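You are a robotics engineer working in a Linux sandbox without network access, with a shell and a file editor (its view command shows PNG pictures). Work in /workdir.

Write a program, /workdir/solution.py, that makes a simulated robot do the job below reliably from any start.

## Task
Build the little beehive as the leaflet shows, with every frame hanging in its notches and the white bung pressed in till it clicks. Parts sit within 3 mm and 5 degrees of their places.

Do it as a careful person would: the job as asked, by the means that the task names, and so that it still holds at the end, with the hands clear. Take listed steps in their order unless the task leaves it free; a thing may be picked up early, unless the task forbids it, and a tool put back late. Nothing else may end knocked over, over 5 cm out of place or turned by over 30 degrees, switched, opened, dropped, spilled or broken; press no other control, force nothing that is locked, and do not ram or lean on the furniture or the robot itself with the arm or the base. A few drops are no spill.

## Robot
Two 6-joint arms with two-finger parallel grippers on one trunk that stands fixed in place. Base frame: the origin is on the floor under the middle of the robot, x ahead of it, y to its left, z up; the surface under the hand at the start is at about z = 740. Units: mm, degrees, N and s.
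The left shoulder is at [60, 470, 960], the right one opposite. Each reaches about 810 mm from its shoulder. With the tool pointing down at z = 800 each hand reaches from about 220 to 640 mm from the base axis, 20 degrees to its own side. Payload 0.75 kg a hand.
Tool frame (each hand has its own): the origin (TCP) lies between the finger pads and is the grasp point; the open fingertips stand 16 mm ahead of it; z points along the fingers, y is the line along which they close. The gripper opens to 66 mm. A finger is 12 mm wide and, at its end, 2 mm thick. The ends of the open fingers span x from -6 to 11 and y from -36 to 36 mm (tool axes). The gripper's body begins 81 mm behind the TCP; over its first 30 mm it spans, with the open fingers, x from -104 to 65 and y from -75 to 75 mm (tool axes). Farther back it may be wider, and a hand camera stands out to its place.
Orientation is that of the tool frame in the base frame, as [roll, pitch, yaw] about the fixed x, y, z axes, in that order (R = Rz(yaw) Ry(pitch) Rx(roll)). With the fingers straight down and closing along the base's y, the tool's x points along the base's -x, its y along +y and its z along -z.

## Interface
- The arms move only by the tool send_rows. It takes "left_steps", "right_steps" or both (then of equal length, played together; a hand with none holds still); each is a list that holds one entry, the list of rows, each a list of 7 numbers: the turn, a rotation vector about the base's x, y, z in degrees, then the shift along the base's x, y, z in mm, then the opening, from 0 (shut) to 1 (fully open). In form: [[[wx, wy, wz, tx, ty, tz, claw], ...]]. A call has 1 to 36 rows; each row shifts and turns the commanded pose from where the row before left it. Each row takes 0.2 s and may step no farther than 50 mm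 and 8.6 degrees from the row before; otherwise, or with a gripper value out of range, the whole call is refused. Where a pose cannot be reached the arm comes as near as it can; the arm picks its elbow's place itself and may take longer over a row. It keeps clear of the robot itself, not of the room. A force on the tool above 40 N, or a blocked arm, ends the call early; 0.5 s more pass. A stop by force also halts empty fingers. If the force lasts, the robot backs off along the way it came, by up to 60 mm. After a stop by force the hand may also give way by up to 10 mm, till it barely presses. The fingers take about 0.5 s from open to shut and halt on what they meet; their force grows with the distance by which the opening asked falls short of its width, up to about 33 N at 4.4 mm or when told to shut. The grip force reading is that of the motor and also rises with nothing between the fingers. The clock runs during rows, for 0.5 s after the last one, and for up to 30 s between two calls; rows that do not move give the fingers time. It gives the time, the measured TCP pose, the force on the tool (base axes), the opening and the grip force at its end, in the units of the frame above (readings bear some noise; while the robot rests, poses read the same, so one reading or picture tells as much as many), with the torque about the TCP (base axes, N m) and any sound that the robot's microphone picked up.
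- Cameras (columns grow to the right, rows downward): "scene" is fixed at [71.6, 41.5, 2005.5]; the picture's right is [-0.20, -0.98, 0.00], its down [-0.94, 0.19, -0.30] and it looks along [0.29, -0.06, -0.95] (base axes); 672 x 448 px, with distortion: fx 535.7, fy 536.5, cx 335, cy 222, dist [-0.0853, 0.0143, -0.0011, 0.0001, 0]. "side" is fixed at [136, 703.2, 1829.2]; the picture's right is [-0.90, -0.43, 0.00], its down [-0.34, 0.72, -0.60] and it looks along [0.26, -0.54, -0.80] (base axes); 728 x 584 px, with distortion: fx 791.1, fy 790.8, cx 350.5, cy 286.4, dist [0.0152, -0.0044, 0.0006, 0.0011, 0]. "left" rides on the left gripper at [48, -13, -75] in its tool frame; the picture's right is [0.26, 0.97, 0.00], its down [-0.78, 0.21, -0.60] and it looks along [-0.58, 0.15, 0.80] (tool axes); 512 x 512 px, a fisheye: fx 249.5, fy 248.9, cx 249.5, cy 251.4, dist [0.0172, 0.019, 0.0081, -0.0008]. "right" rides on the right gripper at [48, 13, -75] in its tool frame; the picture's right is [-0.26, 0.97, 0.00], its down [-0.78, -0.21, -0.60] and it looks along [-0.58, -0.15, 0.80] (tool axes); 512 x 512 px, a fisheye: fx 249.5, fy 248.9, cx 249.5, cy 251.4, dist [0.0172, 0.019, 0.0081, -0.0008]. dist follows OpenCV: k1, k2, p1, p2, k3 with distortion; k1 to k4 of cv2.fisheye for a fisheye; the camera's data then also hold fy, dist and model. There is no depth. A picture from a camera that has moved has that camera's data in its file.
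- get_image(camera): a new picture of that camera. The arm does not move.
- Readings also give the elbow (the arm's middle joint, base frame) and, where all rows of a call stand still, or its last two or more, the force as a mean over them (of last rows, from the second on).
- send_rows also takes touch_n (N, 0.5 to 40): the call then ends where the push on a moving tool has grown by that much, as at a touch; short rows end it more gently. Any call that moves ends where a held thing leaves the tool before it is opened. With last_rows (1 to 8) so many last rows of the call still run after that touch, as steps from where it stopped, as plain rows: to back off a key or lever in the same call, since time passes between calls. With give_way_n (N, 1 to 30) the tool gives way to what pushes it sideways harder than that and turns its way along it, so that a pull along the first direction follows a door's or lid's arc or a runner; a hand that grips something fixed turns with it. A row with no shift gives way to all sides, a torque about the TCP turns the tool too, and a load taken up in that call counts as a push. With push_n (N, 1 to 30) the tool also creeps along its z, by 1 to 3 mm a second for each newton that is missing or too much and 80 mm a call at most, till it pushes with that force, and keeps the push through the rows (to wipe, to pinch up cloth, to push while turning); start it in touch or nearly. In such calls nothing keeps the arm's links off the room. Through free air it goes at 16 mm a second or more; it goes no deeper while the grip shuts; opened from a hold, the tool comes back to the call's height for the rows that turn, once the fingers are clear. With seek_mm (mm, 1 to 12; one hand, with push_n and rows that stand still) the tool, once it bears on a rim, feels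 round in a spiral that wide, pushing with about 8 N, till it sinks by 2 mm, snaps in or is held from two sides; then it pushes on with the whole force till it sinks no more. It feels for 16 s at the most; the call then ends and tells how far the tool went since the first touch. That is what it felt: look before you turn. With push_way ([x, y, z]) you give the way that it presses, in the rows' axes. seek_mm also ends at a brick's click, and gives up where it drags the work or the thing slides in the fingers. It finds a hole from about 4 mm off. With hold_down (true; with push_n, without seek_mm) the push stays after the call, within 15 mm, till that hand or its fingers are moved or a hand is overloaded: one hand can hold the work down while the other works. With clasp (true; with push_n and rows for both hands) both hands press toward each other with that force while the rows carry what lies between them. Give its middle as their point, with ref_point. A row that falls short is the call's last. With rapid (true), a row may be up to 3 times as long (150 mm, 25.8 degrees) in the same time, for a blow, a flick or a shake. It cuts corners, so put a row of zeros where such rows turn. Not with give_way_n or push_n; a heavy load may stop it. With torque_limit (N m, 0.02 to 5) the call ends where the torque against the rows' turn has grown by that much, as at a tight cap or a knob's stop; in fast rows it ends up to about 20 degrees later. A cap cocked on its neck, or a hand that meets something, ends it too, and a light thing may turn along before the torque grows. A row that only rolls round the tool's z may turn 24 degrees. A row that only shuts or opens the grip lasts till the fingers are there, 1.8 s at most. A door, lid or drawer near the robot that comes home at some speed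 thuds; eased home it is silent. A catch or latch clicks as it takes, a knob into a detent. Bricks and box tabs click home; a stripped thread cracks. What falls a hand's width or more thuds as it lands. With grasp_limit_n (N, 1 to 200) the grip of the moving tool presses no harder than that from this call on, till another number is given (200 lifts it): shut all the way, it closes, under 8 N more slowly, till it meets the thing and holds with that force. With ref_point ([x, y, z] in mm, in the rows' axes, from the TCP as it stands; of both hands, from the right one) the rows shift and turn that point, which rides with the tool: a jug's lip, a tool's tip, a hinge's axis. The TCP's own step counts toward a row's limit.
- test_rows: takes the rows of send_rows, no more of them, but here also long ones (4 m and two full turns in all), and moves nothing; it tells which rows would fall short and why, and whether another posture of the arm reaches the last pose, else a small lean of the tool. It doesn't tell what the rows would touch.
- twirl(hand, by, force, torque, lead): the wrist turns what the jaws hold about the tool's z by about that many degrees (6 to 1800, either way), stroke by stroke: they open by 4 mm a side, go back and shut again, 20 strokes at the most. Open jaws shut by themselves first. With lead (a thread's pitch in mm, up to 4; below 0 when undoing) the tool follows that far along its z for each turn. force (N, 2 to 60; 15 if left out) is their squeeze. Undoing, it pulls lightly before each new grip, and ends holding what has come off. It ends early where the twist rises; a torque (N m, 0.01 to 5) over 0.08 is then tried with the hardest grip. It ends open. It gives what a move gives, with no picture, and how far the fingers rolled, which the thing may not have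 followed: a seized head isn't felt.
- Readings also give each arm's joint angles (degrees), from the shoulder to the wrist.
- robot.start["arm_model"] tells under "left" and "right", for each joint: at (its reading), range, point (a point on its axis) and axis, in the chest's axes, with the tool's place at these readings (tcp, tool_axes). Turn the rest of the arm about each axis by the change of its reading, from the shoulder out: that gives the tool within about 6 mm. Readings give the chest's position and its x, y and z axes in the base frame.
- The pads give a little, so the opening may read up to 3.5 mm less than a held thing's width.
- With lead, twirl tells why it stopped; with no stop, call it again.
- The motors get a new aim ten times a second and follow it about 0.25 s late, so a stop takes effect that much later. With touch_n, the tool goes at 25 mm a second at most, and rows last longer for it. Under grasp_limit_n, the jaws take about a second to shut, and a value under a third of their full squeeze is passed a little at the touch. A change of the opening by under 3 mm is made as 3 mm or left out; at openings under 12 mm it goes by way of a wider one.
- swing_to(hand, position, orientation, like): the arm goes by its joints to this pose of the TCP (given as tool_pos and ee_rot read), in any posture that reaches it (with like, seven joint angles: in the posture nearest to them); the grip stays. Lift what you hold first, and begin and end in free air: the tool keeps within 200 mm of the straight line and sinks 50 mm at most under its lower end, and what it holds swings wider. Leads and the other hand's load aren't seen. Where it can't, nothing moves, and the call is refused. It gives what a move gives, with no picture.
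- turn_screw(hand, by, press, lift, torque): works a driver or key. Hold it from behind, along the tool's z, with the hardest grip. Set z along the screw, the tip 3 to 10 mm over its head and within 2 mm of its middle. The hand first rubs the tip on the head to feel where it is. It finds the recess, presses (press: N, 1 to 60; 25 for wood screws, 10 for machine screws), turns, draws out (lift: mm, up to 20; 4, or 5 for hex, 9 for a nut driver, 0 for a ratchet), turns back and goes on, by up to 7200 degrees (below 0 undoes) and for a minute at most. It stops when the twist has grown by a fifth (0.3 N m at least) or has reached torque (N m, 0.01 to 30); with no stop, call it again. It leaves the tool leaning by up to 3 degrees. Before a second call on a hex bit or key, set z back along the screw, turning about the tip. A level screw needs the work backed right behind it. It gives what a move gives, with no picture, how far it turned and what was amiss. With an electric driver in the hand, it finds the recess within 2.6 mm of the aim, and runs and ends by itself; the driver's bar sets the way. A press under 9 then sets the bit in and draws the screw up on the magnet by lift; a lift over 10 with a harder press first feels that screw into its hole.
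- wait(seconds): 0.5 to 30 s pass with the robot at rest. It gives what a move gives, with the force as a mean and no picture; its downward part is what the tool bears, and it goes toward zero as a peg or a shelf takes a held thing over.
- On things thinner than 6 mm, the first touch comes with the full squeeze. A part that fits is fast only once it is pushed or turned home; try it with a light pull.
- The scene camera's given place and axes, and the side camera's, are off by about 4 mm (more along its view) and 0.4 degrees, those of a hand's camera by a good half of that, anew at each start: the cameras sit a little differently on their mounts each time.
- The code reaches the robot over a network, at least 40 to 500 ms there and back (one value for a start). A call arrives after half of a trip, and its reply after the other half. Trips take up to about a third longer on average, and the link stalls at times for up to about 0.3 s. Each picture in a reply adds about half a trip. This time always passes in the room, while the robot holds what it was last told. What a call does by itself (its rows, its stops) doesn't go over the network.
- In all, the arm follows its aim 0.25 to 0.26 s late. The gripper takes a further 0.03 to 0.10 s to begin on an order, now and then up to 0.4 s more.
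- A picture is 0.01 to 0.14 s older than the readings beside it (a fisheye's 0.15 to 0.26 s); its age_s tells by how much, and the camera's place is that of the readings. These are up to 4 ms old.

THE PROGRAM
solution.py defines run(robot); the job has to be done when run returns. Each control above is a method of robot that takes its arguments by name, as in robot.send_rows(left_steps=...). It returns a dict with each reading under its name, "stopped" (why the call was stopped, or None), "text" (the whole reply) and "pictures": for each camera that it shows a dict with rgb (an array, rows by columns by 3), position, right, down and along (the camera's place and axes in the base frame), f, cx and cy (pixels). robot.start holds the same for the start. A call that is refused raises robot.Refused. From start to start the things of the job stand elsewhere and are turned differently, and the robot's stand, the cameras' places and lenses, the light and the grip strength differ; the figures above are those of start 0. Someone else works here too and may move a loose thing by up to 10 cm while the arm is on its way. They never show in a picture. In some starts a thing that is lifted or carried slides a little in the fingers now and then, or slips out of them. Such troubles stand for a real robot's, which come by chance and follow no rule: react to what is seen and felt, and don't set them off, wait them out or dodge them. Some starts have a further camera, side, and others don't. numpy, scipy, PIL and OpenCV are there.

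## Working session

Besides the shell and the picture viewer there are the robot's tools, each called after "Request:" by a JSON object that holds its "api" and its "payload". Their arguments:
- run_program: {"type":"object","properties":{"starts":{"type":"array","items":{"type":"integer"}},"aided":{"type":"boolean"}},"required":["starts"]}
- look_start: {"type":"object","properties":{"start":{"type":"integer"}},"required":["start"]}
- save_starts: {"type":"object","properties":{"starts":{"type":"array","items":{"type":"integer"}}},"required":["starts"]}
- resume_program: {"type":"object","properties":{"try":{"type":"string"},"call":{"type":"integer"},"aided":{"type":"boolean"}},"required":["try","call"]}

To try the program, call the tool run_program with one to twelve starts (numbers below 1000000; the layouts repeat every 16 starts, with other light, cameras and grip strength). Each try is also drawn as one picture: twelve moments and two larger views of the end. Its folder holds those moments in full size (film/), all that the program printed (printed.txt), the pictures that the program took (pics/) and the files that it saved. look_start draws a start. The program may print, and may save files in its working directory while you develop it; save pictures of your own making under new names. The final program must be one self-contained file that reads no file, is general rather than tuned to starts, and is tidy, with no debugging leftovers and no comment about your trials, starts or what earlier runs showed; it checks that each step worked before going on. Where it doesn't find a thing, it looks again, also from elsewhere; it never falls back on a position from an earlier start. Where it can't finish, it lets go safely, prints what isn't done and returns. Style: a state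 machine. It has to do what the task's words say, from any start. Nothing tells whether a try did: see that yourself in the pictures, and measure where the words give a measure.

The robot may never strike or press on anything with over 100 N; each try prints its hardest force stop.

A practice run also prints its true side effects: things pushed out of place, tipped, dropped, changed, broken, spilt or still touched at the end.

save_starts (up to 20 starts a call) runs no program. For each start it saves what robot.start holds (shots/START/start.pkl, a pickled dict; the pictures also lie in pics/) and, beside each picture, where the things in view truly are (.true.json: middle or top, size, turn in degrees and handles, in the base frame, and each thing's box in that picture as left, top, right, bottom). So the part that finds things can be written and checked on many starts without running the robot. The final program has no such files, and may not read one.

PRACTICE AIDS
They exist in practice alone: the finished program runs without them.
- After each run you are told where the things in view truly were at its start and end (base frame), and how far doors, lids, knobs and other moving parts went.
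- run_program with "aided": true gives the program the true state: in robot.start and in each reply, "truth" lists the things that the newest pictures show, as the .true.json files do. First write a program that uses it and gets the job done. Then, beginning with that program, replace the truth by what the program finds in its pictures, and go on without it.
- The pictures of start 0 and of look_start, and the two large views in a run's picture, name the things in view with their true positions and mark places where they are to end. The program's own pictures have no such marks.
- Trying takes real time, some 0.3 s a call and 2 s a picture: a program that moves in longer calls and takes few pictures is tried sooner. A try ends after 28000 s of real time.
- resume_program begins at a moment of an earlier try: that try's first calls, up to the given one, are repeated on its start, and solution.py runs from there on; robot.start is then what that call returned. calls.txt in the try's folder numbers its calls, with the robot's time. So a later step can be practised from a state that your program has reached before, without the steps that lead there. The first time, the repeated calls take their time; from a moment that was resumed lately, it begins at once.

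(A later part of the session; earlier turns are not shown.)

View /workdir/runs/042_start260/film.png

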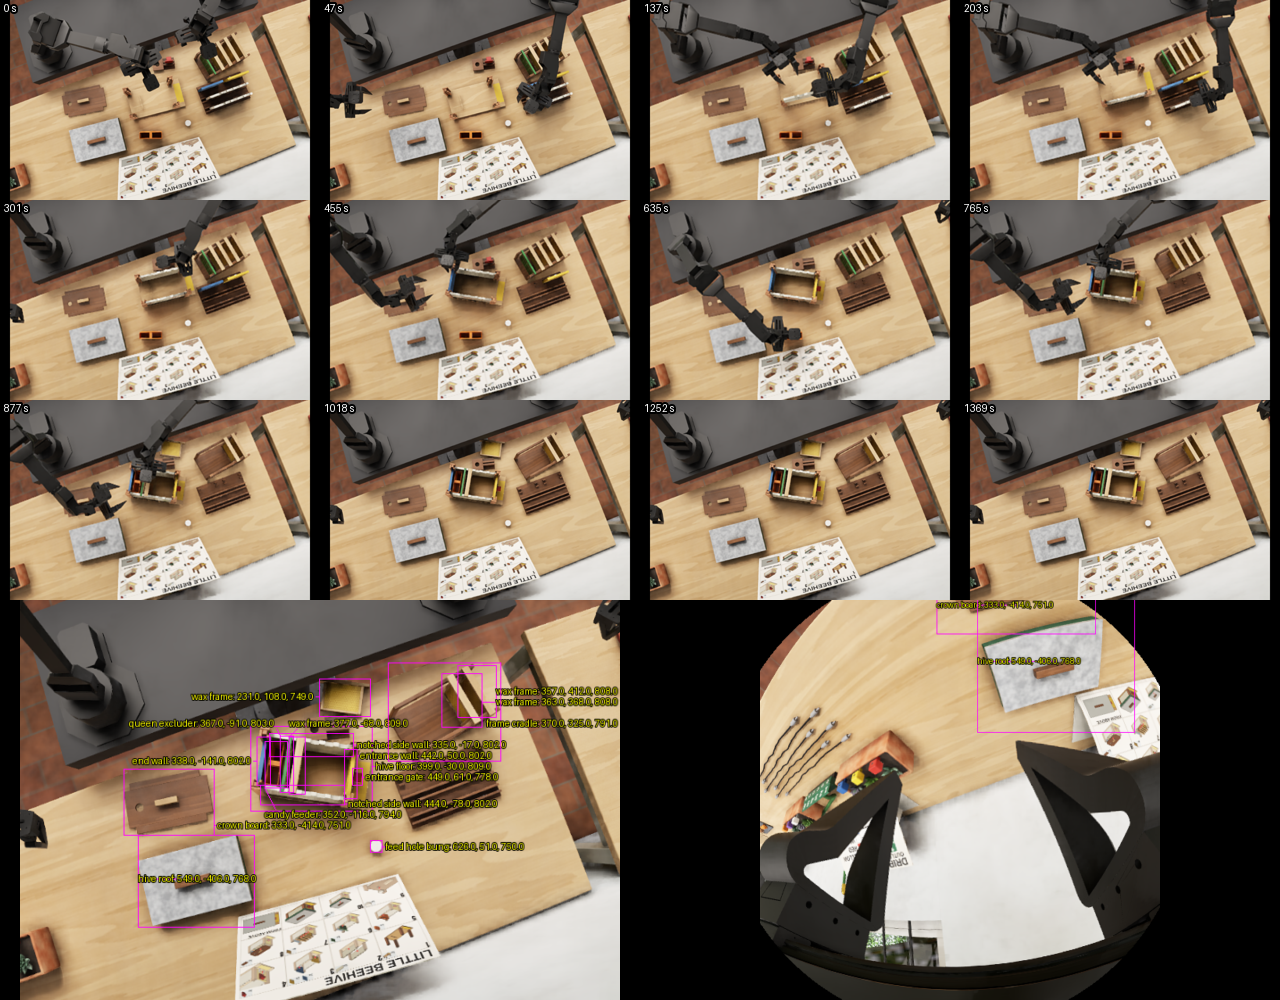

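```bash
cd /workdir; sed -n 505,600p runs/042_start260/calls.txt | cut -c1-220
```

```text
505 771.3 s get_image
506 771.5 s get_image
507 772.5 s send_rows
508 773.9 s send_rows
509 776.4 s send_rows
510 777.8 s send_rows
511 777.9 s get_image
512 778.0 s get_image
513 778.3 s get_image
514 784.7 s send_rows
515 784.7 s get_image
516 787.1 s send_rows
517 788.9 s send_rows
518 790.7 s send_rows
519 792.4 s send_rows
520 795.2 s send_rows
521 797.0 s send_rows
522 797.0 s get_image
523 798.0 s send_rows
524 799.4 s send_rows
525 799.4 s get_image
526 801.8 s send_rows
527 803.6 s send_rows
528 805.3 s send_rows
529 807.1 s send_rows
530 807.2 s get_image
531 810.5 s send_rows
532 811.6 s send_rows
533 812.4 s send_rows
534 813.8 s send_rows
535 816.4 s send_rows
536 817.2 s swing_to
537 817.9 s send_rows
538 819.1 s send_rows
539 821.7 s send_rows
540 823.3 s send_rows
541 829.7 s send_rows
542 829.8 s get_image
543 831.4 s get_image
544 839.7 s send_rows
545 839.8 s get_image
546 842.2 s send_rows
547 844.7 s send_rows
548 844.8 s get_image
549 846.7 s send_rows
550 847.5 s send_rows
551 848.9 s send_rows
552 848.9 s get_image
553 851.3 s send_rows
554 853.1 s send_rows
555 853.1 s get_image
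556 859.7 s send_rows
557 862.3 s send_rows
558 862.4 s get_image
559 862.5 s get_image
560 865.0 s send_rows
561 866.8 s send_rows
562 868.6 s send_rows
563 868.7 s get_image
564 868.8 s get_image
565 872.0 s send_rows
566 872.1 s get_image
567 872.2 s get_image
568 875.0 s send_rows
569 876.8 s send_rows
570 878.6 s send_rows
571 880.4 s send_rows
572 880.4 s get_image
573 880.5 s get_image
574 882.5 s send_rows
575 884.3 s send_rows
576 884.4 s get_image
577 884.5 s get_image
578 886.7 s send_rows
579 886.8 s get_image
580 886.9 s get_image
581 887.9 s send_rows
582 889.2 s send_rows
583 891.8 s send_rows
584 893.2 s send_rows
585 893.2 s get_image
586 893.4 s get_image
587 893.7 s get_image
588 900.1 s send_rows
589 900.2 s get_image
590 903.3 s send_rows
591 905.1 s send_rows
592 907.7 s send_rows
593 909.4 s send_rows
594 911.2 s send_rows
595 913.0 s send_rows
596 913.0 s get_image
597 914.7 s send_rows
598 916.0 s send_rows
599 916.8 s send_rows
600 918.2 s send_rows
```

```bash
cd /workdir; ls runs/042_start260/pics | sed -n 1,10p; ls runs/042_start260/pics | grep png | tail -150 | tr '\n' ' '; cat dev/mont.py
```

```text
000_left.json
000_left.png
000_right.json
000_right.png
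000_scene.json
000_scene.png
000_side.json
000_side.png
003_scene.json
003_scene.png
371_left.png 373_right.png 374_left.png 376_right.png 377_left.png 379_right.png 380_left.png 382_right.png 383_left.png 388_right.png 389_left.png 390_scene.png 393_left.png 397_left.png 400_left.png 404_left.png 408_right.png 409_left.png 411_right.png 412_left.png 415_right.png 416_left.png 418_right.png 419_left.png 421_right.png 422_left.png 424_right.png 425_left.png 427_right.png 428_left.png 430_right.png 431_left.png 434_right.png 435_left.png 440_right.png 441_left.png 442_scene.png 445_right.png 451_right.png 454_right.png 460_right.png 463_left.png 464_right.png 466_left.png 467_right.png 471_left.png 472_right.png 474_left.png 475_right.png 481_left.png 482_right.png 484_left.png 485_right.png 490_left.png 491_right.png 496_left.png 497_right.png 498_scene.png 501_left.png 508_left.png 516_left.png 518_left.png 521_right.png 522_left.png 527_right.png 528_left.png 530_right.png 531_left.png 535_right.png 536_left.png 542_right.png 543_left.png 546_right.png 547_left.png 549_right.png 550_left.png 555_right.png 556_left.png 557_scene.png 559_left.png 566_left.png 569_left.png 574_left.png 587_left.png 588_scene.png 590_left.png 593_left.png 597_left.png 600_left.png 603_right.png 604_left.png 608_right.png 609_left.png 611_right.png 612_left.png 618_right.png 619_left.png 622_right.png 623_left.png 625_right.png 626_left.png 631_right.png 632_left.png 633_scene.png 635_left.png 642_left.png 653_scene.png 655_left.png 657_left.png 663_left.png 672_scene.png 674_left.png 676_left.png 682_left.png 689_scene.png 691_left.png 693_left.png 697_left.png 704_scene.png 706_left.png 708_left.png 714_left.png 725_scene.png 727_left.png 729_left.png 732_left.png 739_scene.png 741_left.png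 743_left.png 749_left.png 756_scene.png 758_left.png 760_left.png 766_left.png 773_scene.png 775_left.png 777_left.png 784_left.png 791_scene.png 793_left.png 795_left.png 801_left.png 808_scene.png 810_left.png 812_left.png 821_left.png 828_scene.png 830_left.png 832_left.png 836_left.png import pickle,cv2,numpy as np,json
for g in range(2):
    ims=[]
    for s in range(g*8,g*8+8):
        d=pickle.load(open(f'shots/{s}/start.pkl','rb'))
        im=d['pictures']['scene']['rgb'][:,:,::-1].copy()
        print(s,{c:p['rgb'].shape for c,p in d['pictures'].items()}, d['pictures']['scene']['position'],d['pictures']['scene']['f'], d['pictures'].get('side',{}).get('position'))
        im=cv2.resize(im,(672,448))
        cv2.putText(im,str(s),(10,30),0,1,(0,0,255),2)
        ims.append(im)
    cv2.imwrite(f'dev/m{g}.png',np.vstack([np.hstack(ims[i:i+2]) for i in range(0,8,2)]))
```

```bash
cd /workdir; cat src/b_kit.py src/g_grips.py
```

```text
# ---------------------------------------------------------------------------------------------------- the kit

TABLE_Z = 740.0

# Colours from shade to full light, in a picture that is balanced on the table's middle colour.
PALETTE = {
    'table': ((140, 108, 75), (200, 165, 120), (222, 193, 150)),
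    'pine': ((160, 127, 90), (213, 182, 137), (230, 203, 160)),
    'lime': ((130, 100, 65), (223, 194, 152), (255, 235, 200)),
    'cedar': ((77, 44, 25), (154, 102, 67), (210, 158, 118)),
    'walnut': ((26, 14, 9), (99, 64, 44), (160, 118, 92)),
    'wax': ((35, 22, 4), (100, 72, 22), (212, 177, 69)),
    'yellow': ((120, 85, 18), (222, 190, 67), (252, 228, 102)),
    'orange': ((35, 8, 3), (177, 88, 31), (248, 165, 85)),
    'red': ((86, 19, 11), (184, 58, 49), (225, 110, 103)),
    'green': ((25, 40, 14), (55, 105, 52), (105, 178, 110)),
    'bottle': ((30, 48, 31), (46, 72, 50), (72, 104, 78)),
    'blue': ((36, 60, 90), (61, 104, 152), (112, 166, 220)),
    'white': ((120, 113, 100), (197, 191, 179), (270, 272, 265)),
    'zinc': ((140, 143, 150), (190, 196, 203), (221, 228, 236)),
    'steel': ((70, 50, 15), (150, 118, 40), (200, 190, 170)),
    'robot': ((10, 10, 10), (40, 40, 40), (80, 80, 82)),
}
# How much more than wood's these colours vary when seen from near by.
SHEEN = {'wax': 1.3, 'yellow': 1.7, 'orange': 2, 'red': 2.2, 'green': 2.2, 'blue': 1.6, 'white': 1.5, 'steel': 2.5}
MATERIALS = list(PALETTE)
BACKGROUND = len(MATERIALS)

FRAME_NOTCHES = (24, -10, -44, -78)
EXCLUDER_NOTCH, HOLE_X = 48, 76
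FLOOR_TOP, WALL_TOP, POST_TOP = 12, 112, 138


def box(material, x, y, z, mirror='', round_=False):
    """A box (or upright cylinder) and its mirror images. Each span is (from, to) or a half width."""
    boxes = [np.array([(-v, v) if np.isscalar(v) else sorted(v) for v in (x, y, z)], float)]
    for axis in map('xy'.index, mirror):
        boxes += [np.where(np.arange(3)[:, None] == axis, -b[:, ::-1], b) for b in boxes]
    return [(MATERIALS.index(material) if material else BACKGROUND, b, round_) for b in boxes]


def side_wall():
    notches = [(x, 9.9) for x in FRAME_NOTCHES] + [(EXCLUDER_NOTCH, 4.9)]
    ends = sorted([-100.4, 100.4] + [x + side * half for x, half in notches for side in (-1, 1)])
    return [box('white', 100.4, 5, (0, 91.6))] + [box('white', ends[i:i + 2], 5, (91.6, 100)) for i in range(0, 12, 2)]


def wall_rack():
    def rails(x, y, mirror=''):
        return [box('walnut', x, (y + side * 5.8, y + side * 11.9), (8, 19.6), mirror) for side in (-1, 1)]
    return [box('walnut', 124, 74.3, (0, 8)), *rails(124, 0), *rails(124, 52),
            *rails((16, 31), -52, 'x'), *rails((105, 120), -52, 'x')]


POST = (FLOOR_TOP, POST_TOP - 0.6)
MODELS = {
    'floor': [box('pine', (-158.8, 118.7), 73.7, (1.5, FLOOR_TOP)),
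              box('cedar', (95.3, 118.7), (67.6, 73.7), POST, 'xy'),
              box('cedar', (112.6, 118.7), (50.3, 67.6), POST, 'xy'),
              box('cedar', (101.4, 112.6), (56.4, 67.6), POST, 'xy'),
              box('cedar', (95.3, 101.4), (50.3, 56.4), POST, 'xy'),
              box('pine', (54.7, 58.6), 40, (FLOOR_TOP, FLOOR_TOP + 5)),
              box('yellow', (-157, -123.3), 50, (FLOOR_TOP, FLOOR_TOP + 0.3))],
    'side wall': side_wall(),
    'end wall': [box('blue', 56, 5, (0, 100))],
    'entrance wall': [box('yellow', 56, 5, (12, 100)), box('yellow', (15.5, 56), 5, (0, 12), 'x'),
                      box('steel', (20.7, 24.8), (-10, -5), (0, 35), 'x'),
                      box('steel', (16, 24.8), (-12.4, -10), (0, 35), 'x')],
    'gate': [box('red', 19.8, 2, (0, 52)), box('red', 11.6, (-21, -2), (40.2, 51.5)),
             box('robot', 5.5, (-2.05, 0), (0, 6.5))],
    'feeder': [box('orange', (14.1, 16.6), 53.7, (0, 84), 'x'), box('orange', 14.1, (51.5, 53.7), (0, 84), 'y'),
               box('orange', 14.1, 5.7, (68, 84)), box('orange', 14.1, 51.5, (0, 3))],
    'excluder': [box('green', 4, 67, (-8, 0)), box('green', 1.5, 54.7, (-98, -8))],
    'frame': [box('lime', 9.1, 67, (-8, 0)), box('lime', 7.7, (46, 52.6), (-85, -8), 'y'),
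              box('lime', 4.7, 46, (-85, -78.5)), box('wax', 2, 46, (-78.5, -8))],
    'crown board': [box('walnut', 112, 49, (0, 5.8)), box('walnut', 94, (49, 67), (0, 5.8), 'y'),
                    box('lime', 29.4, 7.9, (5.8, 21.6)), box(None, (65, 87), 11, (5, 5.85), round_=True)],
    'bung': [box('white', 15, 15, (6.5, 19.6), round_=True), box('white', 10.2, 10.2, (0.2, 6.5), round_=True)],
    'roof': [box('bottle', (121, 127.5), 82.7, (0, 26.4), 'x'), box('bottle', 121, (76, 82.7), (0, 26.4), 'y'),
             box('zinc', 127.5, 82.7, (26.4, 36.7)), box('cedar', 44, 8.4, (36.7, 54.7))],
    'rack': wall_rack(),
    'cradle': [box('walnut', 114.5, 66.7, (0, 7.5)), box('walnut', 114.5, (57.3, 66.7), (86.2, 102), 'y'),
               box('walnut', (100, 114.5), (57.3, 66.7), (7.5, 86.2), 'xy')],
    'block': [box('walnut', 57.4, 30, (0, 2.5)), box('walnut', (2.5, 57.4), 30, (2.5, 18)),
              box('walnut', (-57.4, 2.5), (2.6, 11.6), (2.5, 25.8), 'y')],
    'leaflet': [box('white', (0, 298), 209, (-2, 0))],
    'table': [box('table', (100, 1200), 1200, (TABLE_Z - 100, TABLE_Z))],
    'trunk': [box('robot', 135, 560, (0, 930))],
}


class Shape:
    """A union of boxes and upright cylinders, with sample points on its edges and faces."""
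    EDGE_STEP = 2.5

    def __init__(self, groups):
        materials, spans, rounds = zip(*itertools.chain(*groups))
        self.material, self.round = np.array(materials), np.array(rounds)
        self.low, self.high = np.array(spans).transpose(2, 0, 1)
        self.middle, self.half = (self.low + self.high) / 2, (self.high - self.low) / 2
        self.bounds = np.array([self.low.min(0), self.high.max(0)])
        self.corners = np.array(list(itertools.product(*self.bounds.T)))
        self.edge, self.tangent, self.line = self.sample_edges()
        self.rank = np.arange(len(self.edge)) * 0.618034 % 1

    def sample_edges(self):
        """Points on the outer edges, the edges' directions there, and the number of each point's edge."""
        points, tangents = [], []
        for middle, half, is_round in zip(self.middle, self.half, self.round):
            if is_round:
                a = np.linspace(0, 2 * np.pi, 36, endpoint=False)
                for end in (-1, 1):
                    points.append(middle + half * np.c_[np.cos(a), np.sin(a), np.full(36, end)])
                    tangents.append(np.c_[-np.sin(a), np.cos(a), np.zeros(36)])
                continue
            for axis, u, v in itertools.product(range(3), (-1, 1), (-1, 1)):
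                n = round(2 * half[axis] / self.EDGE_STEP)
                line = np.c_[np.linspace(-1, 1, 2 * n + 1)[1::2], np.full(n, u), np.full(n, v)]
                points.append(middle + half * np.roll(line, axis, 1))
                tangents.append(np.tile(np.eye(3)[axis], (n, 1)))
        lines = np.repeat(np.arange(len(points)), [len(line) for line in points])
        points, tangents = np.vstack(points), np.vstack(tangents)
        u = np.cross(tangents, np.where(abs(tangents[:, 2:]) > 0.5, [1, 0, 0], [0, 0, 1]))
        v = np.cross(tangents, u)
        around = [self.material_at(points + 0.2 * (i * u + j * v)) for i, j in ((1, 1), (1, -1), (-1, -1), (-1, 1))]
        a, b, c, d = around
        real = ~((a == b) & (c == d) | (a == d) & (b == c)) & (np.min(around, 0) < 0)
        return points[real], tangents[real], lines[real]

    def distances(self, points):
        """Signed distance of each point from each solid."""
        out = abs(points[:, None] - self.middle)
        out[:, self.round, 0] = norm(out[:, self.round, :2], axis=2)
        out[:, self.round, 1] = 0
        out -= self.half
        return norm(np.maximum(out, 0), axis=2) + np.minimum(out.max(2), 0)

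    def material_at(self, points):
        inside = self.distances(points)[:, ::-1] < 0
        return np.where(inside.any(1), self.material[::-1][inside.argmax(1)], -1)

    def cast(self, origin, rays):
        """The rays that pass the bounds: their indices, depths, and the materials and face axes that they hit."""
        def slabs(scale, low, high):
            near, far = 0, np.inf
            for axis in range(3):
                a, b = low[:, axis, None] * scale[axis], high[:, axis, None] * scale[axis]
                near, far = np.maximum(near, np.minimum(a, b)), np.minimum(far, np.maximum(a, b))
            return near, far

        scale = np.ascontiguousarray(1 / (rays.T + 1e-12), np.float32)
        low, high = np.float32(self.low - origin), np.float32(self.high - origin)
        index = np.flatnonzero(np.less(*slabs(scale, low.min(0)[None], high.max(0)[None])))
        scale = scale.take(index, 1)
        near, far = slabs(scale, low, high)
        for i in np.flatnonzero(self.round):
            flat, off = rays[index, :2], (origin - self.middle[i])[:2]
            a, b = (flat * flat).sum(1) + 1e-12, flat @ off
            root = np.sqrt(np.maximum(b * b - a * (off @ off - self.half[i, 0] ** 2), 0))
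            near[i], far[i] = np.maximum(near[i], (-b - root) / a), np.minimum(far[i], (root - b) / a)
        near[near >= far] = np.inf
        solid = near.argmin(0)
        face = np.minimum(low[solid] * scale.T, high[solid] * scale.T).argmax(1)
        return index, near.min(0), self.material[solid], face


@functools.lru_cache(None)
def shape_of(kind):
    return Shape(MODELS[kind])


def cast(rays, placed):
    """Depth, body number, material and face that rays from the origin hit among (shape, pose) pairs."""
    depth = np.full(len(rays), np.inf)
    body, material, face = (np.full(len(rays), v) for v in (-1, BACKGROUND, -1))
    for number, (shape, T) in enumerate(placed):
        index, d, m, f = shape.cast(inverse(T)[:3, 3], rays @ T[:3, :3])
        nearer = d < depth[index]
        index = index[nearer]
        depth[index], body[index], material[index], face[index] = d[nearer], number, m[nearer], f[nearer]
    return depth, body, material, face


def clearance(points, placed, limit=30.0):
    """The least distance, up to the limit, of points from (shape, pose) pairs; below zero inside one."""
    for shape, T in placed:
        local = (points - T[:3, 3]) @ T[:3, :3]
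        reach = max(limit, 0)
        local = local[((local > shape.bounds[0] - reach) & (local < shape.bounds[1] + reach)).all(1)]
        if len(local):
            limit = min(limit, shape.distances(local).min())
    return limit


# ---------------------------------------------------------------------------------------------------- seats and grips

# A stop on the way down: its height and tolerance, the part's shift and lean along the seat's x and across it,
# whether the part is in free air there, and how much too high it may stay.
Station = collections.namedtuple('Station', 'height within along across free spare',
                                 defaults=((0, 0), (0, 0), False, 0))


class Seat:
    """A part's place: the poses that count, the stations on the way down to it, the least and the most height
    from which the part slides home by itself, how true it must be held there, and the kind of part whose play
    moves the place."""

    def __init__(self, kind, place, yaws, approach, slide=(0, 0), within=2.5, guide=None):
        self.kind, self.axes, self.poses = kind, place, [place @ turned(z=yaw) for yaw in yaws]
        self.approach, (self.least_slide, self.most_slide), self.within, self.guide = approach, slide, within, guide

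    def stations(self, place, slide, side):
        """The stations down to where the part is let go, with its poses; if it leans, one side's corner leads."""
        def offset(s):
            return pose((side * s.along[0], s.across[0], s.height), (s.across[1], side * s.along[1], 0))

        last = Station(slide, self.within, free=self.least_slide > 0, spare=max(self.most_slide - slide - 4, 0))
        stations = [s for s in self.approach if s.height > slide + 4] + [last]
        return [(s, self.axes @ offset(s) @ inverse(self.axes) @ place) for s in stations]

    def hive(self):
        """What stands before this part goes in."""
        earlier = LEAFLET[:LEAFLET.index(self)]
        return [(shape_of('floor'), np.eye(4))] + [(shape_of(seat.kind), seat.poses[0]) for seat in earlier]


def in_air(height, within, along=(0, 0), across=(0, 0)):
    return Station(height, within, along, across, free=True)


def corner_first(lean, foot=FLOOR_TOP):
    """One corner enters between the posts and is moved up to them, and the other corner follows."""
    rim = POST_TOP - foot
    return [in_air(rim + 14, 1.0, (-2.5, lean)), in_air(rim + 1.5, 1.8, (-2, lean)),
            in_air(rim - 0.5, 1.0, (0.6, lean)), Station(rim - 14, 2.5, (0.5, 0.6 * lean)),
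            Station(rim - 38, 2.5), Station(rim - 81, 2.5)]


# The gate's foot is laid against the wall, and then it too goes into its rails corner first.
INTO_RAILS = [in_air(112, 3, across=(-9, 0)), in_air(62, 2, (-2, 8), (-5, 3)), in_air(44, 1.2, (-2, 8), (-0.5, 3)),
              Station(41, 2.5, (-2, 8), (1.5, 3)), Station(36.5, 2.5, (-2, 8), (1.5, 3)),
              Station(35, 2.5, (1.5, 8), (1.2, 3)), Station(26, 2.5, (0.8, 3), (0.6, 2), spare=2)]
# The feeder enters well clear of the posts, and comes down between them and the floor's ridge.
BEHIND_RIDGE = [in_air(140, 2, across=(-5.5, 0)), in_air(106, 1.2, across=(-5.5, 0)), in_air(70, 2, across=(-2.5, 0)),
                in_air(11, 1.1)]
EITHER = (0, 180)
LEAFLET = [
    Seat('side wall', at(0, 62, FLOOR_TOP), [0], corner_first(3.5), slide=(0, 40)),
    Seat('side wall', at(0, -62, FLOOR_TOP), [0], corner_first(3.5), slide=(0, 40)),
    Seat('end wall', at(107, 0, FLOOR_TOP, -90), EITHER, corner_first(5.5), slide=(0, 40)),
    Seat('entrance wall', at(-107, 0, FLOOR_TOP, -90), [0], corner_first(5.5), slide=(0, 40)),
    Seat('gate', at(-114.5, 0, FLOOR_TOP, -90), [0], INTO_RAILS, slide=(0, 12), guide='entrance wall'),
    Seat('feeder', at(77.6, 0, FLOOR_TOP, -90), (90, 270), BEHIND_RIDGE, slide=(4, 4), within=0.9),
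    Seat('excluder', at(EXCLUDER_NOTCH, 0, WALL_TOP), EITHER, [in_air(106, 1.2), in_air(70, 1.8), in_air(13, 0.9)],
         slide=(0, 4), within=1.3, guide='side wall'),
    *(Seat('frame', at(x, 0, WALL_TOP), EITHER, [in_air(98, 1.8), in_air(50, 2.5), in_air(13, 0.9)],
           slide=(0, 4), within=1.3, guide='side wall') for x in FRAME_NOTCHES),
    Seat('crown board', at(z=WALL_TOP), [0], corner_first(3, foot=WALL_TOP)),
    Seat('bung', at(HOLE_X, 0, WALL_TOP), range(0, 360, 30), [in_air(35, 2), in_air(10, 0.7)], guide='crown board'),
    Seat('roof', at(z=POST_TOP - 30), EITHER, [in_air(50, 3), in_air(36, 1.6), in_air(5, 1.2)]),
]
# The height at which the free hand's camera aims while a part goes in, and how near it may come.
WATCHING = {'gate': (50, 150), 'crown board': (110, 210), 'roof': (90, 270)}

# Ridges to take a thing by: middle of the top, yaw, width, places along it, depth of the tips, depth per cos(tilt).
HANDLES = {
    'side wall': [((0, 0, 100), 0, 10, range(-75, 76, 15), 20, 12)],
    'end wall': [((0, 0, 100), 0, 10, range(-40, 41, 10), 12, 12)],
    'entrance wall': [((0, 0, 100), 0, 10, range(-40, 41, 10), 12, 12)],
    'gate': [((0, -9, 51.5), 90, 24, [0], 10, 3)],
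    'feeder': [((0, 0, 84), 0, 11, (-5, 0, 5), 10, 3), ((15.5, 0, 84), 90, 2.6, (-20, 20), 12, 3),
               ((-15.5, 0, 84), 90, 2.6, (-20, 20), 12, 3)],
    'excluder': [((0, 0, 0), 90, 8, range(-40, 41, 10), 9, 4)],
    'frame': [((0, 0, 0), 90, 18, range(-40, 41, 10), 8, 3)],
    'crown board': [((0, 0, 21.6), 0, 16, range(-20, 21, 10), 13, 0)],
    'bung': [((0, 0, 19.6), yaw, 30, [0], 9.5, 0) for yaw in range(0, 180, 30)],
    'roof': [((0, 0, 55), 0, 17, range(-20, 21, 5), 15.5, 0)],
    'floor': [((x, y, POST_TOP), yaw, 23.4, (0, 6, 12), 20, 3)
              for x in (-107, 107) for y in (-62, 62) for yaw in (0, 90)],
}
WEIGHT = {'side wall': 1.0, 'end wall': 0.55, 'entrance wall': 0.55, 'feeder': 0.6, 'crown board': 1.0, 'roof': 3.0,
          'floor': 10.0}
TILTS = (-20, 0, 10, 20, 30, 40, 50, 60, 68)
HOVER = 55
MOST_BURDEN = 1420


class Grip:
    """Where the tool is in a thing's axes while it holds the thing, with the fingers shut on it or loosely round it."""

    def __init__(self, tool, width, cost=0, shut=True):
        self.tool, self.width, self.cost, self.shut = tool, width, cost, shut

    def room(self, T, obstacles, gap):
        """The gripper's clearance, opened by this gap, while the thing is at T."""
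        return clearance(apply(T @ self.tool, hand_skin(round(min(self.width + gap, FULL_OPENING)))), obstacles, 8)


@functools.lru_cache(None)
def grips_of(kind):
    grips = []
    for top, yaw, width, places, depth, more in HANDLES[kind]:
        for side, place, tilt in itertools.product((0, 180), places, TILTS):
            sin, cos = np.sin(np.radians(tilt)), np.cos(np.radians(tilt))
            tool = at(*top, yaw + side) @ tool_pose((place, 0, 5.5 * abs(sin) - depth - more * cos), 0, tilt)
            lever = norm((tool @ PAD)[:2, 3] - (top[:2] if kind == 'floor' else 0)) * WEIGHT.get(kind, 0.4)
            grip = Grip(tool, width, (lever / 50) ** 2 + ((tilt - 15) / 55) ** 2)
            if grip.room(np.eye(4), [(shape_of(kind), np.eye(4))], 5) > 1:
                grips.append(grip)
    return grips


@functools.lru_cache(None)
def ways_into(seat):
    """(grip, the part's pose in the hive, the height at which the fingers let go, cost) for all that fit."""
    ways = []
    for grip, T in itertools.product(grips_of(seat.kind), seat.poses):
        for slide in np.unique(np.linspace(seat.least_slide, seat.most_slide, 5 if seat.most_slide > 10 else 2)):
            room = grip.room(at(z=slide) @ T, seat.hive, 4)
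            if room > 1:
                ways.append((grip, T, slide, grip.cost + 0.4 * slide / max(seat.most_slide, 1) + max(0, 4 - room) / 6))
                break
    return ways


def effort(q):
    """The cost of working in these postures."""
    awkward = strain(q)
    return np.where(awkward < 1, 2 * awkward ** 4, np.inf)


def picks_of(arm, part, obstacles):
    """The cost, and the part's lean, for each grip by which an arm can take a part from where it is.
    A wall that is too far away can be tipped toward the arm in its rack."""
    grips, picks = grips_of(part.kind), {}
    tools = np.array([grip.tool for grip in grips])
    in_rack = part.root.kind == 'rack'
    lift = 25 if in_rack or part.root.kind in ('block', part.kind) else 100
    for lean in (0, -7, 7, -13, 13) if in_rack else (0,):
        T = part.pose @ turned(x=lean)
        low, high = (arm.posture(T @ at(z=z) @ tools) for z in (0, lift))
        costs = np.maximum(effort(low), effort(high)) / 2 + (lean / 8) ** 2
        if not part.parent:
            costs[burden(low, part) > MOST_BURDEN] = np.inf
        for grip, cost in zip(grips, costs):
            if (cost < picks.get(grip, [np.inf])[0] and grip.room(T, obstacles, 12 + 3.5 * abs(lean)) > 1.5
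                    and grip.room(at(z=HOVER) @ T, obstacles, FULL_OPENING) > 6):
                picks[grip] = cost, lean
    return picks


def hooks_of(kind):
    """Grips that are rolled toward either finger: too skew to lift a thing, but good to draw it over the table."""
    hooks = []
    for grip, roll in itertools.product(grips_of(kind), (-30, -20, -10, 0, 10, 20, 30)):
        rise = (grip.width / 2 + 7) * abs(np.sin(np.radians(roll)))
        tool = at(z=rise) @ grip.tool @ pose(FINGERTIP, (roll, 0, 0)) @ pose(-FINGERTIP)
        hooks.append(Grip(tool, grip.width + abs(roll) / 4, grip.cost + (roll / 20) ** 2, shut=not roll))
    return hooks
```

```bash
cd /workdir; cat > dev/mo.py <<'E'
import sys,cv2,numpy as np
d=sys.argv[1]; ims=[]
for n in sys.argv[2:]:
    im=cv2.imread(f'/workdir/runs/{d}/pics/{n}.png'); im=cv2.resize(im,(420,420)); cv2.putText(im,n,(5,20),0,0.7,(0,0,255),2); ims.append(im)
while len(ims)%4: ims.append(ims[0]*0)
cv2.imwrite('/workdir/dev/mo.png',np.vstack([np.hstack(ims[i:i+4]) for i in range(0,len(ims),4)]))
E
python3 dev/mo.py 042_start260 566_left 569_left 574_left 587_left 590_left 600_left 635_left 642_left 655_left 657_left 663_left 682_left
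```

```text
(no output)
```

View /workdir/dev/mo.png

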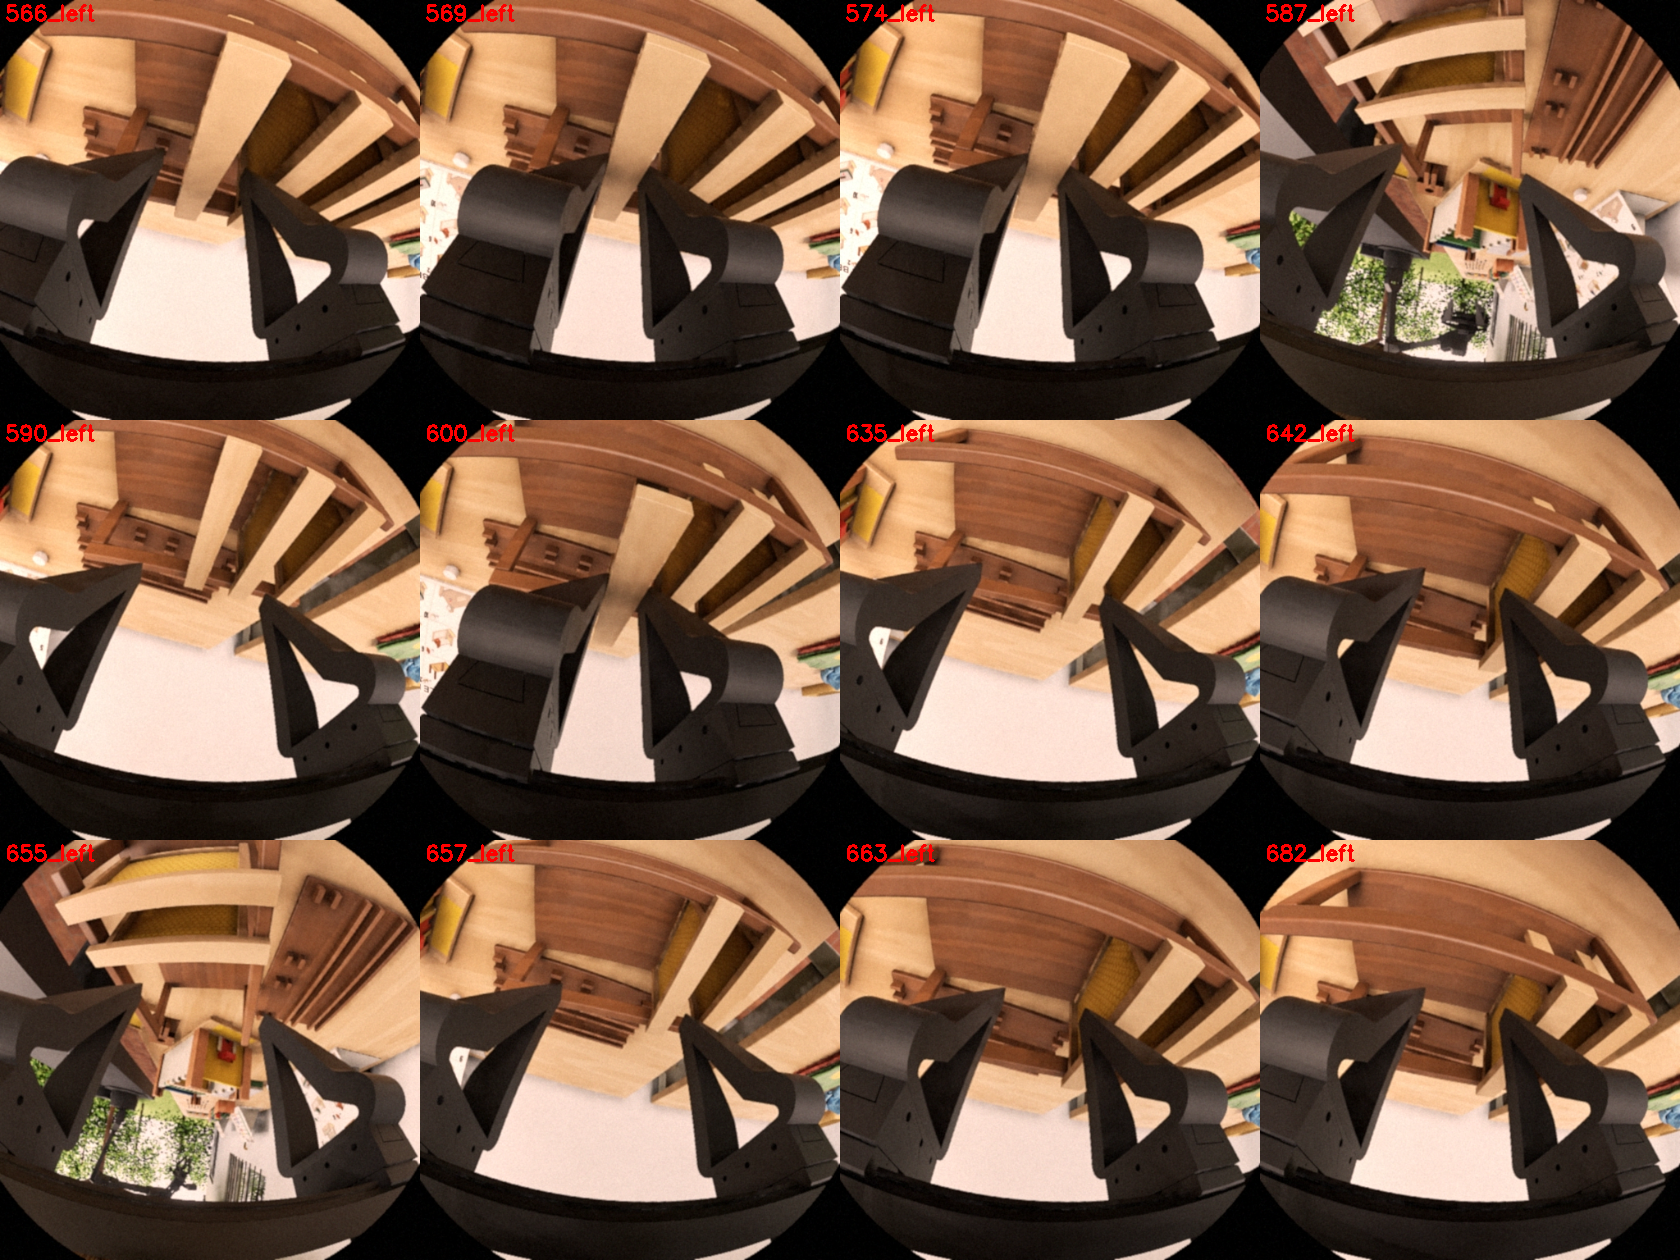

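```bash
cd /workdir; grep -l -E "left the tool|has slipped out" runs/*/printed.txt | while read f; do echo "== $f"; grep -n -B3 -E "left the tool|has slipped out" $f | cut -c1-150 | grep -v -E "match|cam" | head -8; done 2>/dev/null | tail -120
```

```text
== runs/011_start1/printed.txt
1:Setback: the left arm stopped: stopped in row 14 (left hand): the held thing left the tool; the commanded pose is now the measured one
== runs/013_start48/printed.txt
1:Setback: the right arm stopped: stopped in row 11 (right hand): the held thing left the tool; the commanded pose is now the measured one
== runs/017_start75/printed.txt
1:Setback: the right arm stopped: stopped in row 7 (right hand): the held thing left the tool; the commanded pose is now the measured one
== runs/022_start147/printed.txt
1:Setback: left the tool
2:Setback: left the tool
== runs/022_start148/printed.txt
1-Setback: the floor is not where it was
2-Setback: the end wall has moved
3-Setback: the entrance wall has moved
4:Setback: left the tool
5-Setback: the floor is not where it was
6-Setback: the bung is not where it was
7:Setback: left the tool
8-Setback: the roof has moved
== runs/022_start150/printed.txt
1:Setback: left the tool
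2:Setback: left the tool
3:Setback: left the tool
4-Setback: the excluder has moved
5-Setback: the excluder has moved
6:Setback: left the tool
7-Setback: the floor is not where it was
8-Setback: the crown board has moved
== runs/022_start152/printed.txt
1-Setback: the side wall is not where it was
2:Setback: left the tool
3:Setback: left the tool
4-Setback: the excluder has moved
5-Setback: the fingers missed the excluder
6:Setback: left the tool
== runs/022_start154/printed.txt
1-Setback: the side wall is not where it was
2:Setback: left the tool
3-Setback: the entrance wall has moved
4:Setback: left the tool
5:Setback: left the tool
6:Setback: left the tool
7:Setback: left the tool
== runs/022_start155/printed.txt
1:Setback: left the tool
2:Setback: the right arm stopped: stopped in row 11 (right hand): the held thing left the tool; the commanded pose is now the measured one
3-Setback: the gate has moved
4-Setback: the floor is not where it was
5:Setback: left the tool
== runs/028_start197/printed.txt
1:Setback: the right arm stopped: stopped in row 6 (right hand): the held thing left the tool; the commanded pose is now the measured one
2:Setback: the left arm stopped: stopped in row 7 (left hand): the held thing left the tool; the commanded pose is now the measured one
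== runs/034_start208/printed.txt
1:Setback: the left arm stopped: stopped in row 7 (left hand): the held thing left the tool; the commanded pose is now the measured one
== runs/034_start211/printed.txt
1-Setback: the crown board is not where it was
2:Setback: the right arm stopped: stopped in row 4 (right hand): the held thing left the tool; the commanded pose is now the measured one
== runs/041_start237/printed.txt
1-Setback: the side wall has shifted too far in the fingers
2:Setback: the left arm stopped: stopped in row 8 (left hand): the held thing left the tool; the commanded pose is now the measured one
--
4-Setback: the entrance wall has shifted too far in the fingers
5-Setback: the gate has shifted too far in the fingers
6-Setback: the feeder has shifted too far in the fingers
7:Setback: the right arm stopped: stopped in row 6 (right hand): the held thing left the tool; the commanded pose is now the measured one
== runs/041_start240/printed.txt
1-Setback: the side wall has shifted too far in the fingers
2:Setback: the left arm stopped: stopped in row 5 (left hand): the held thing left the tool; the commanded pose is now the measured one
== runs/041_start246/printed.txt
6-Setback: the excluder has shifted too far in the fingers
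7-Setback: the frame has shifted too far in the fingers
8-Setback: the crown board has shifted too far in the fingers
9:Setback: the right arm stopped: stopped in row 5 (right hand): the held thing left the tool; the commanded pose is now the measured one
10:Setback: the right arm stopped: stopped in row 8 (right hand): the held thing left the tool; the commanded pose is now the measured one
== runs/042_start260/printed.txt
1:Setback: the left arm stopped: stopped in row 11 (left hand): the held thing left the tool; the commanded pose is now the measured one
```

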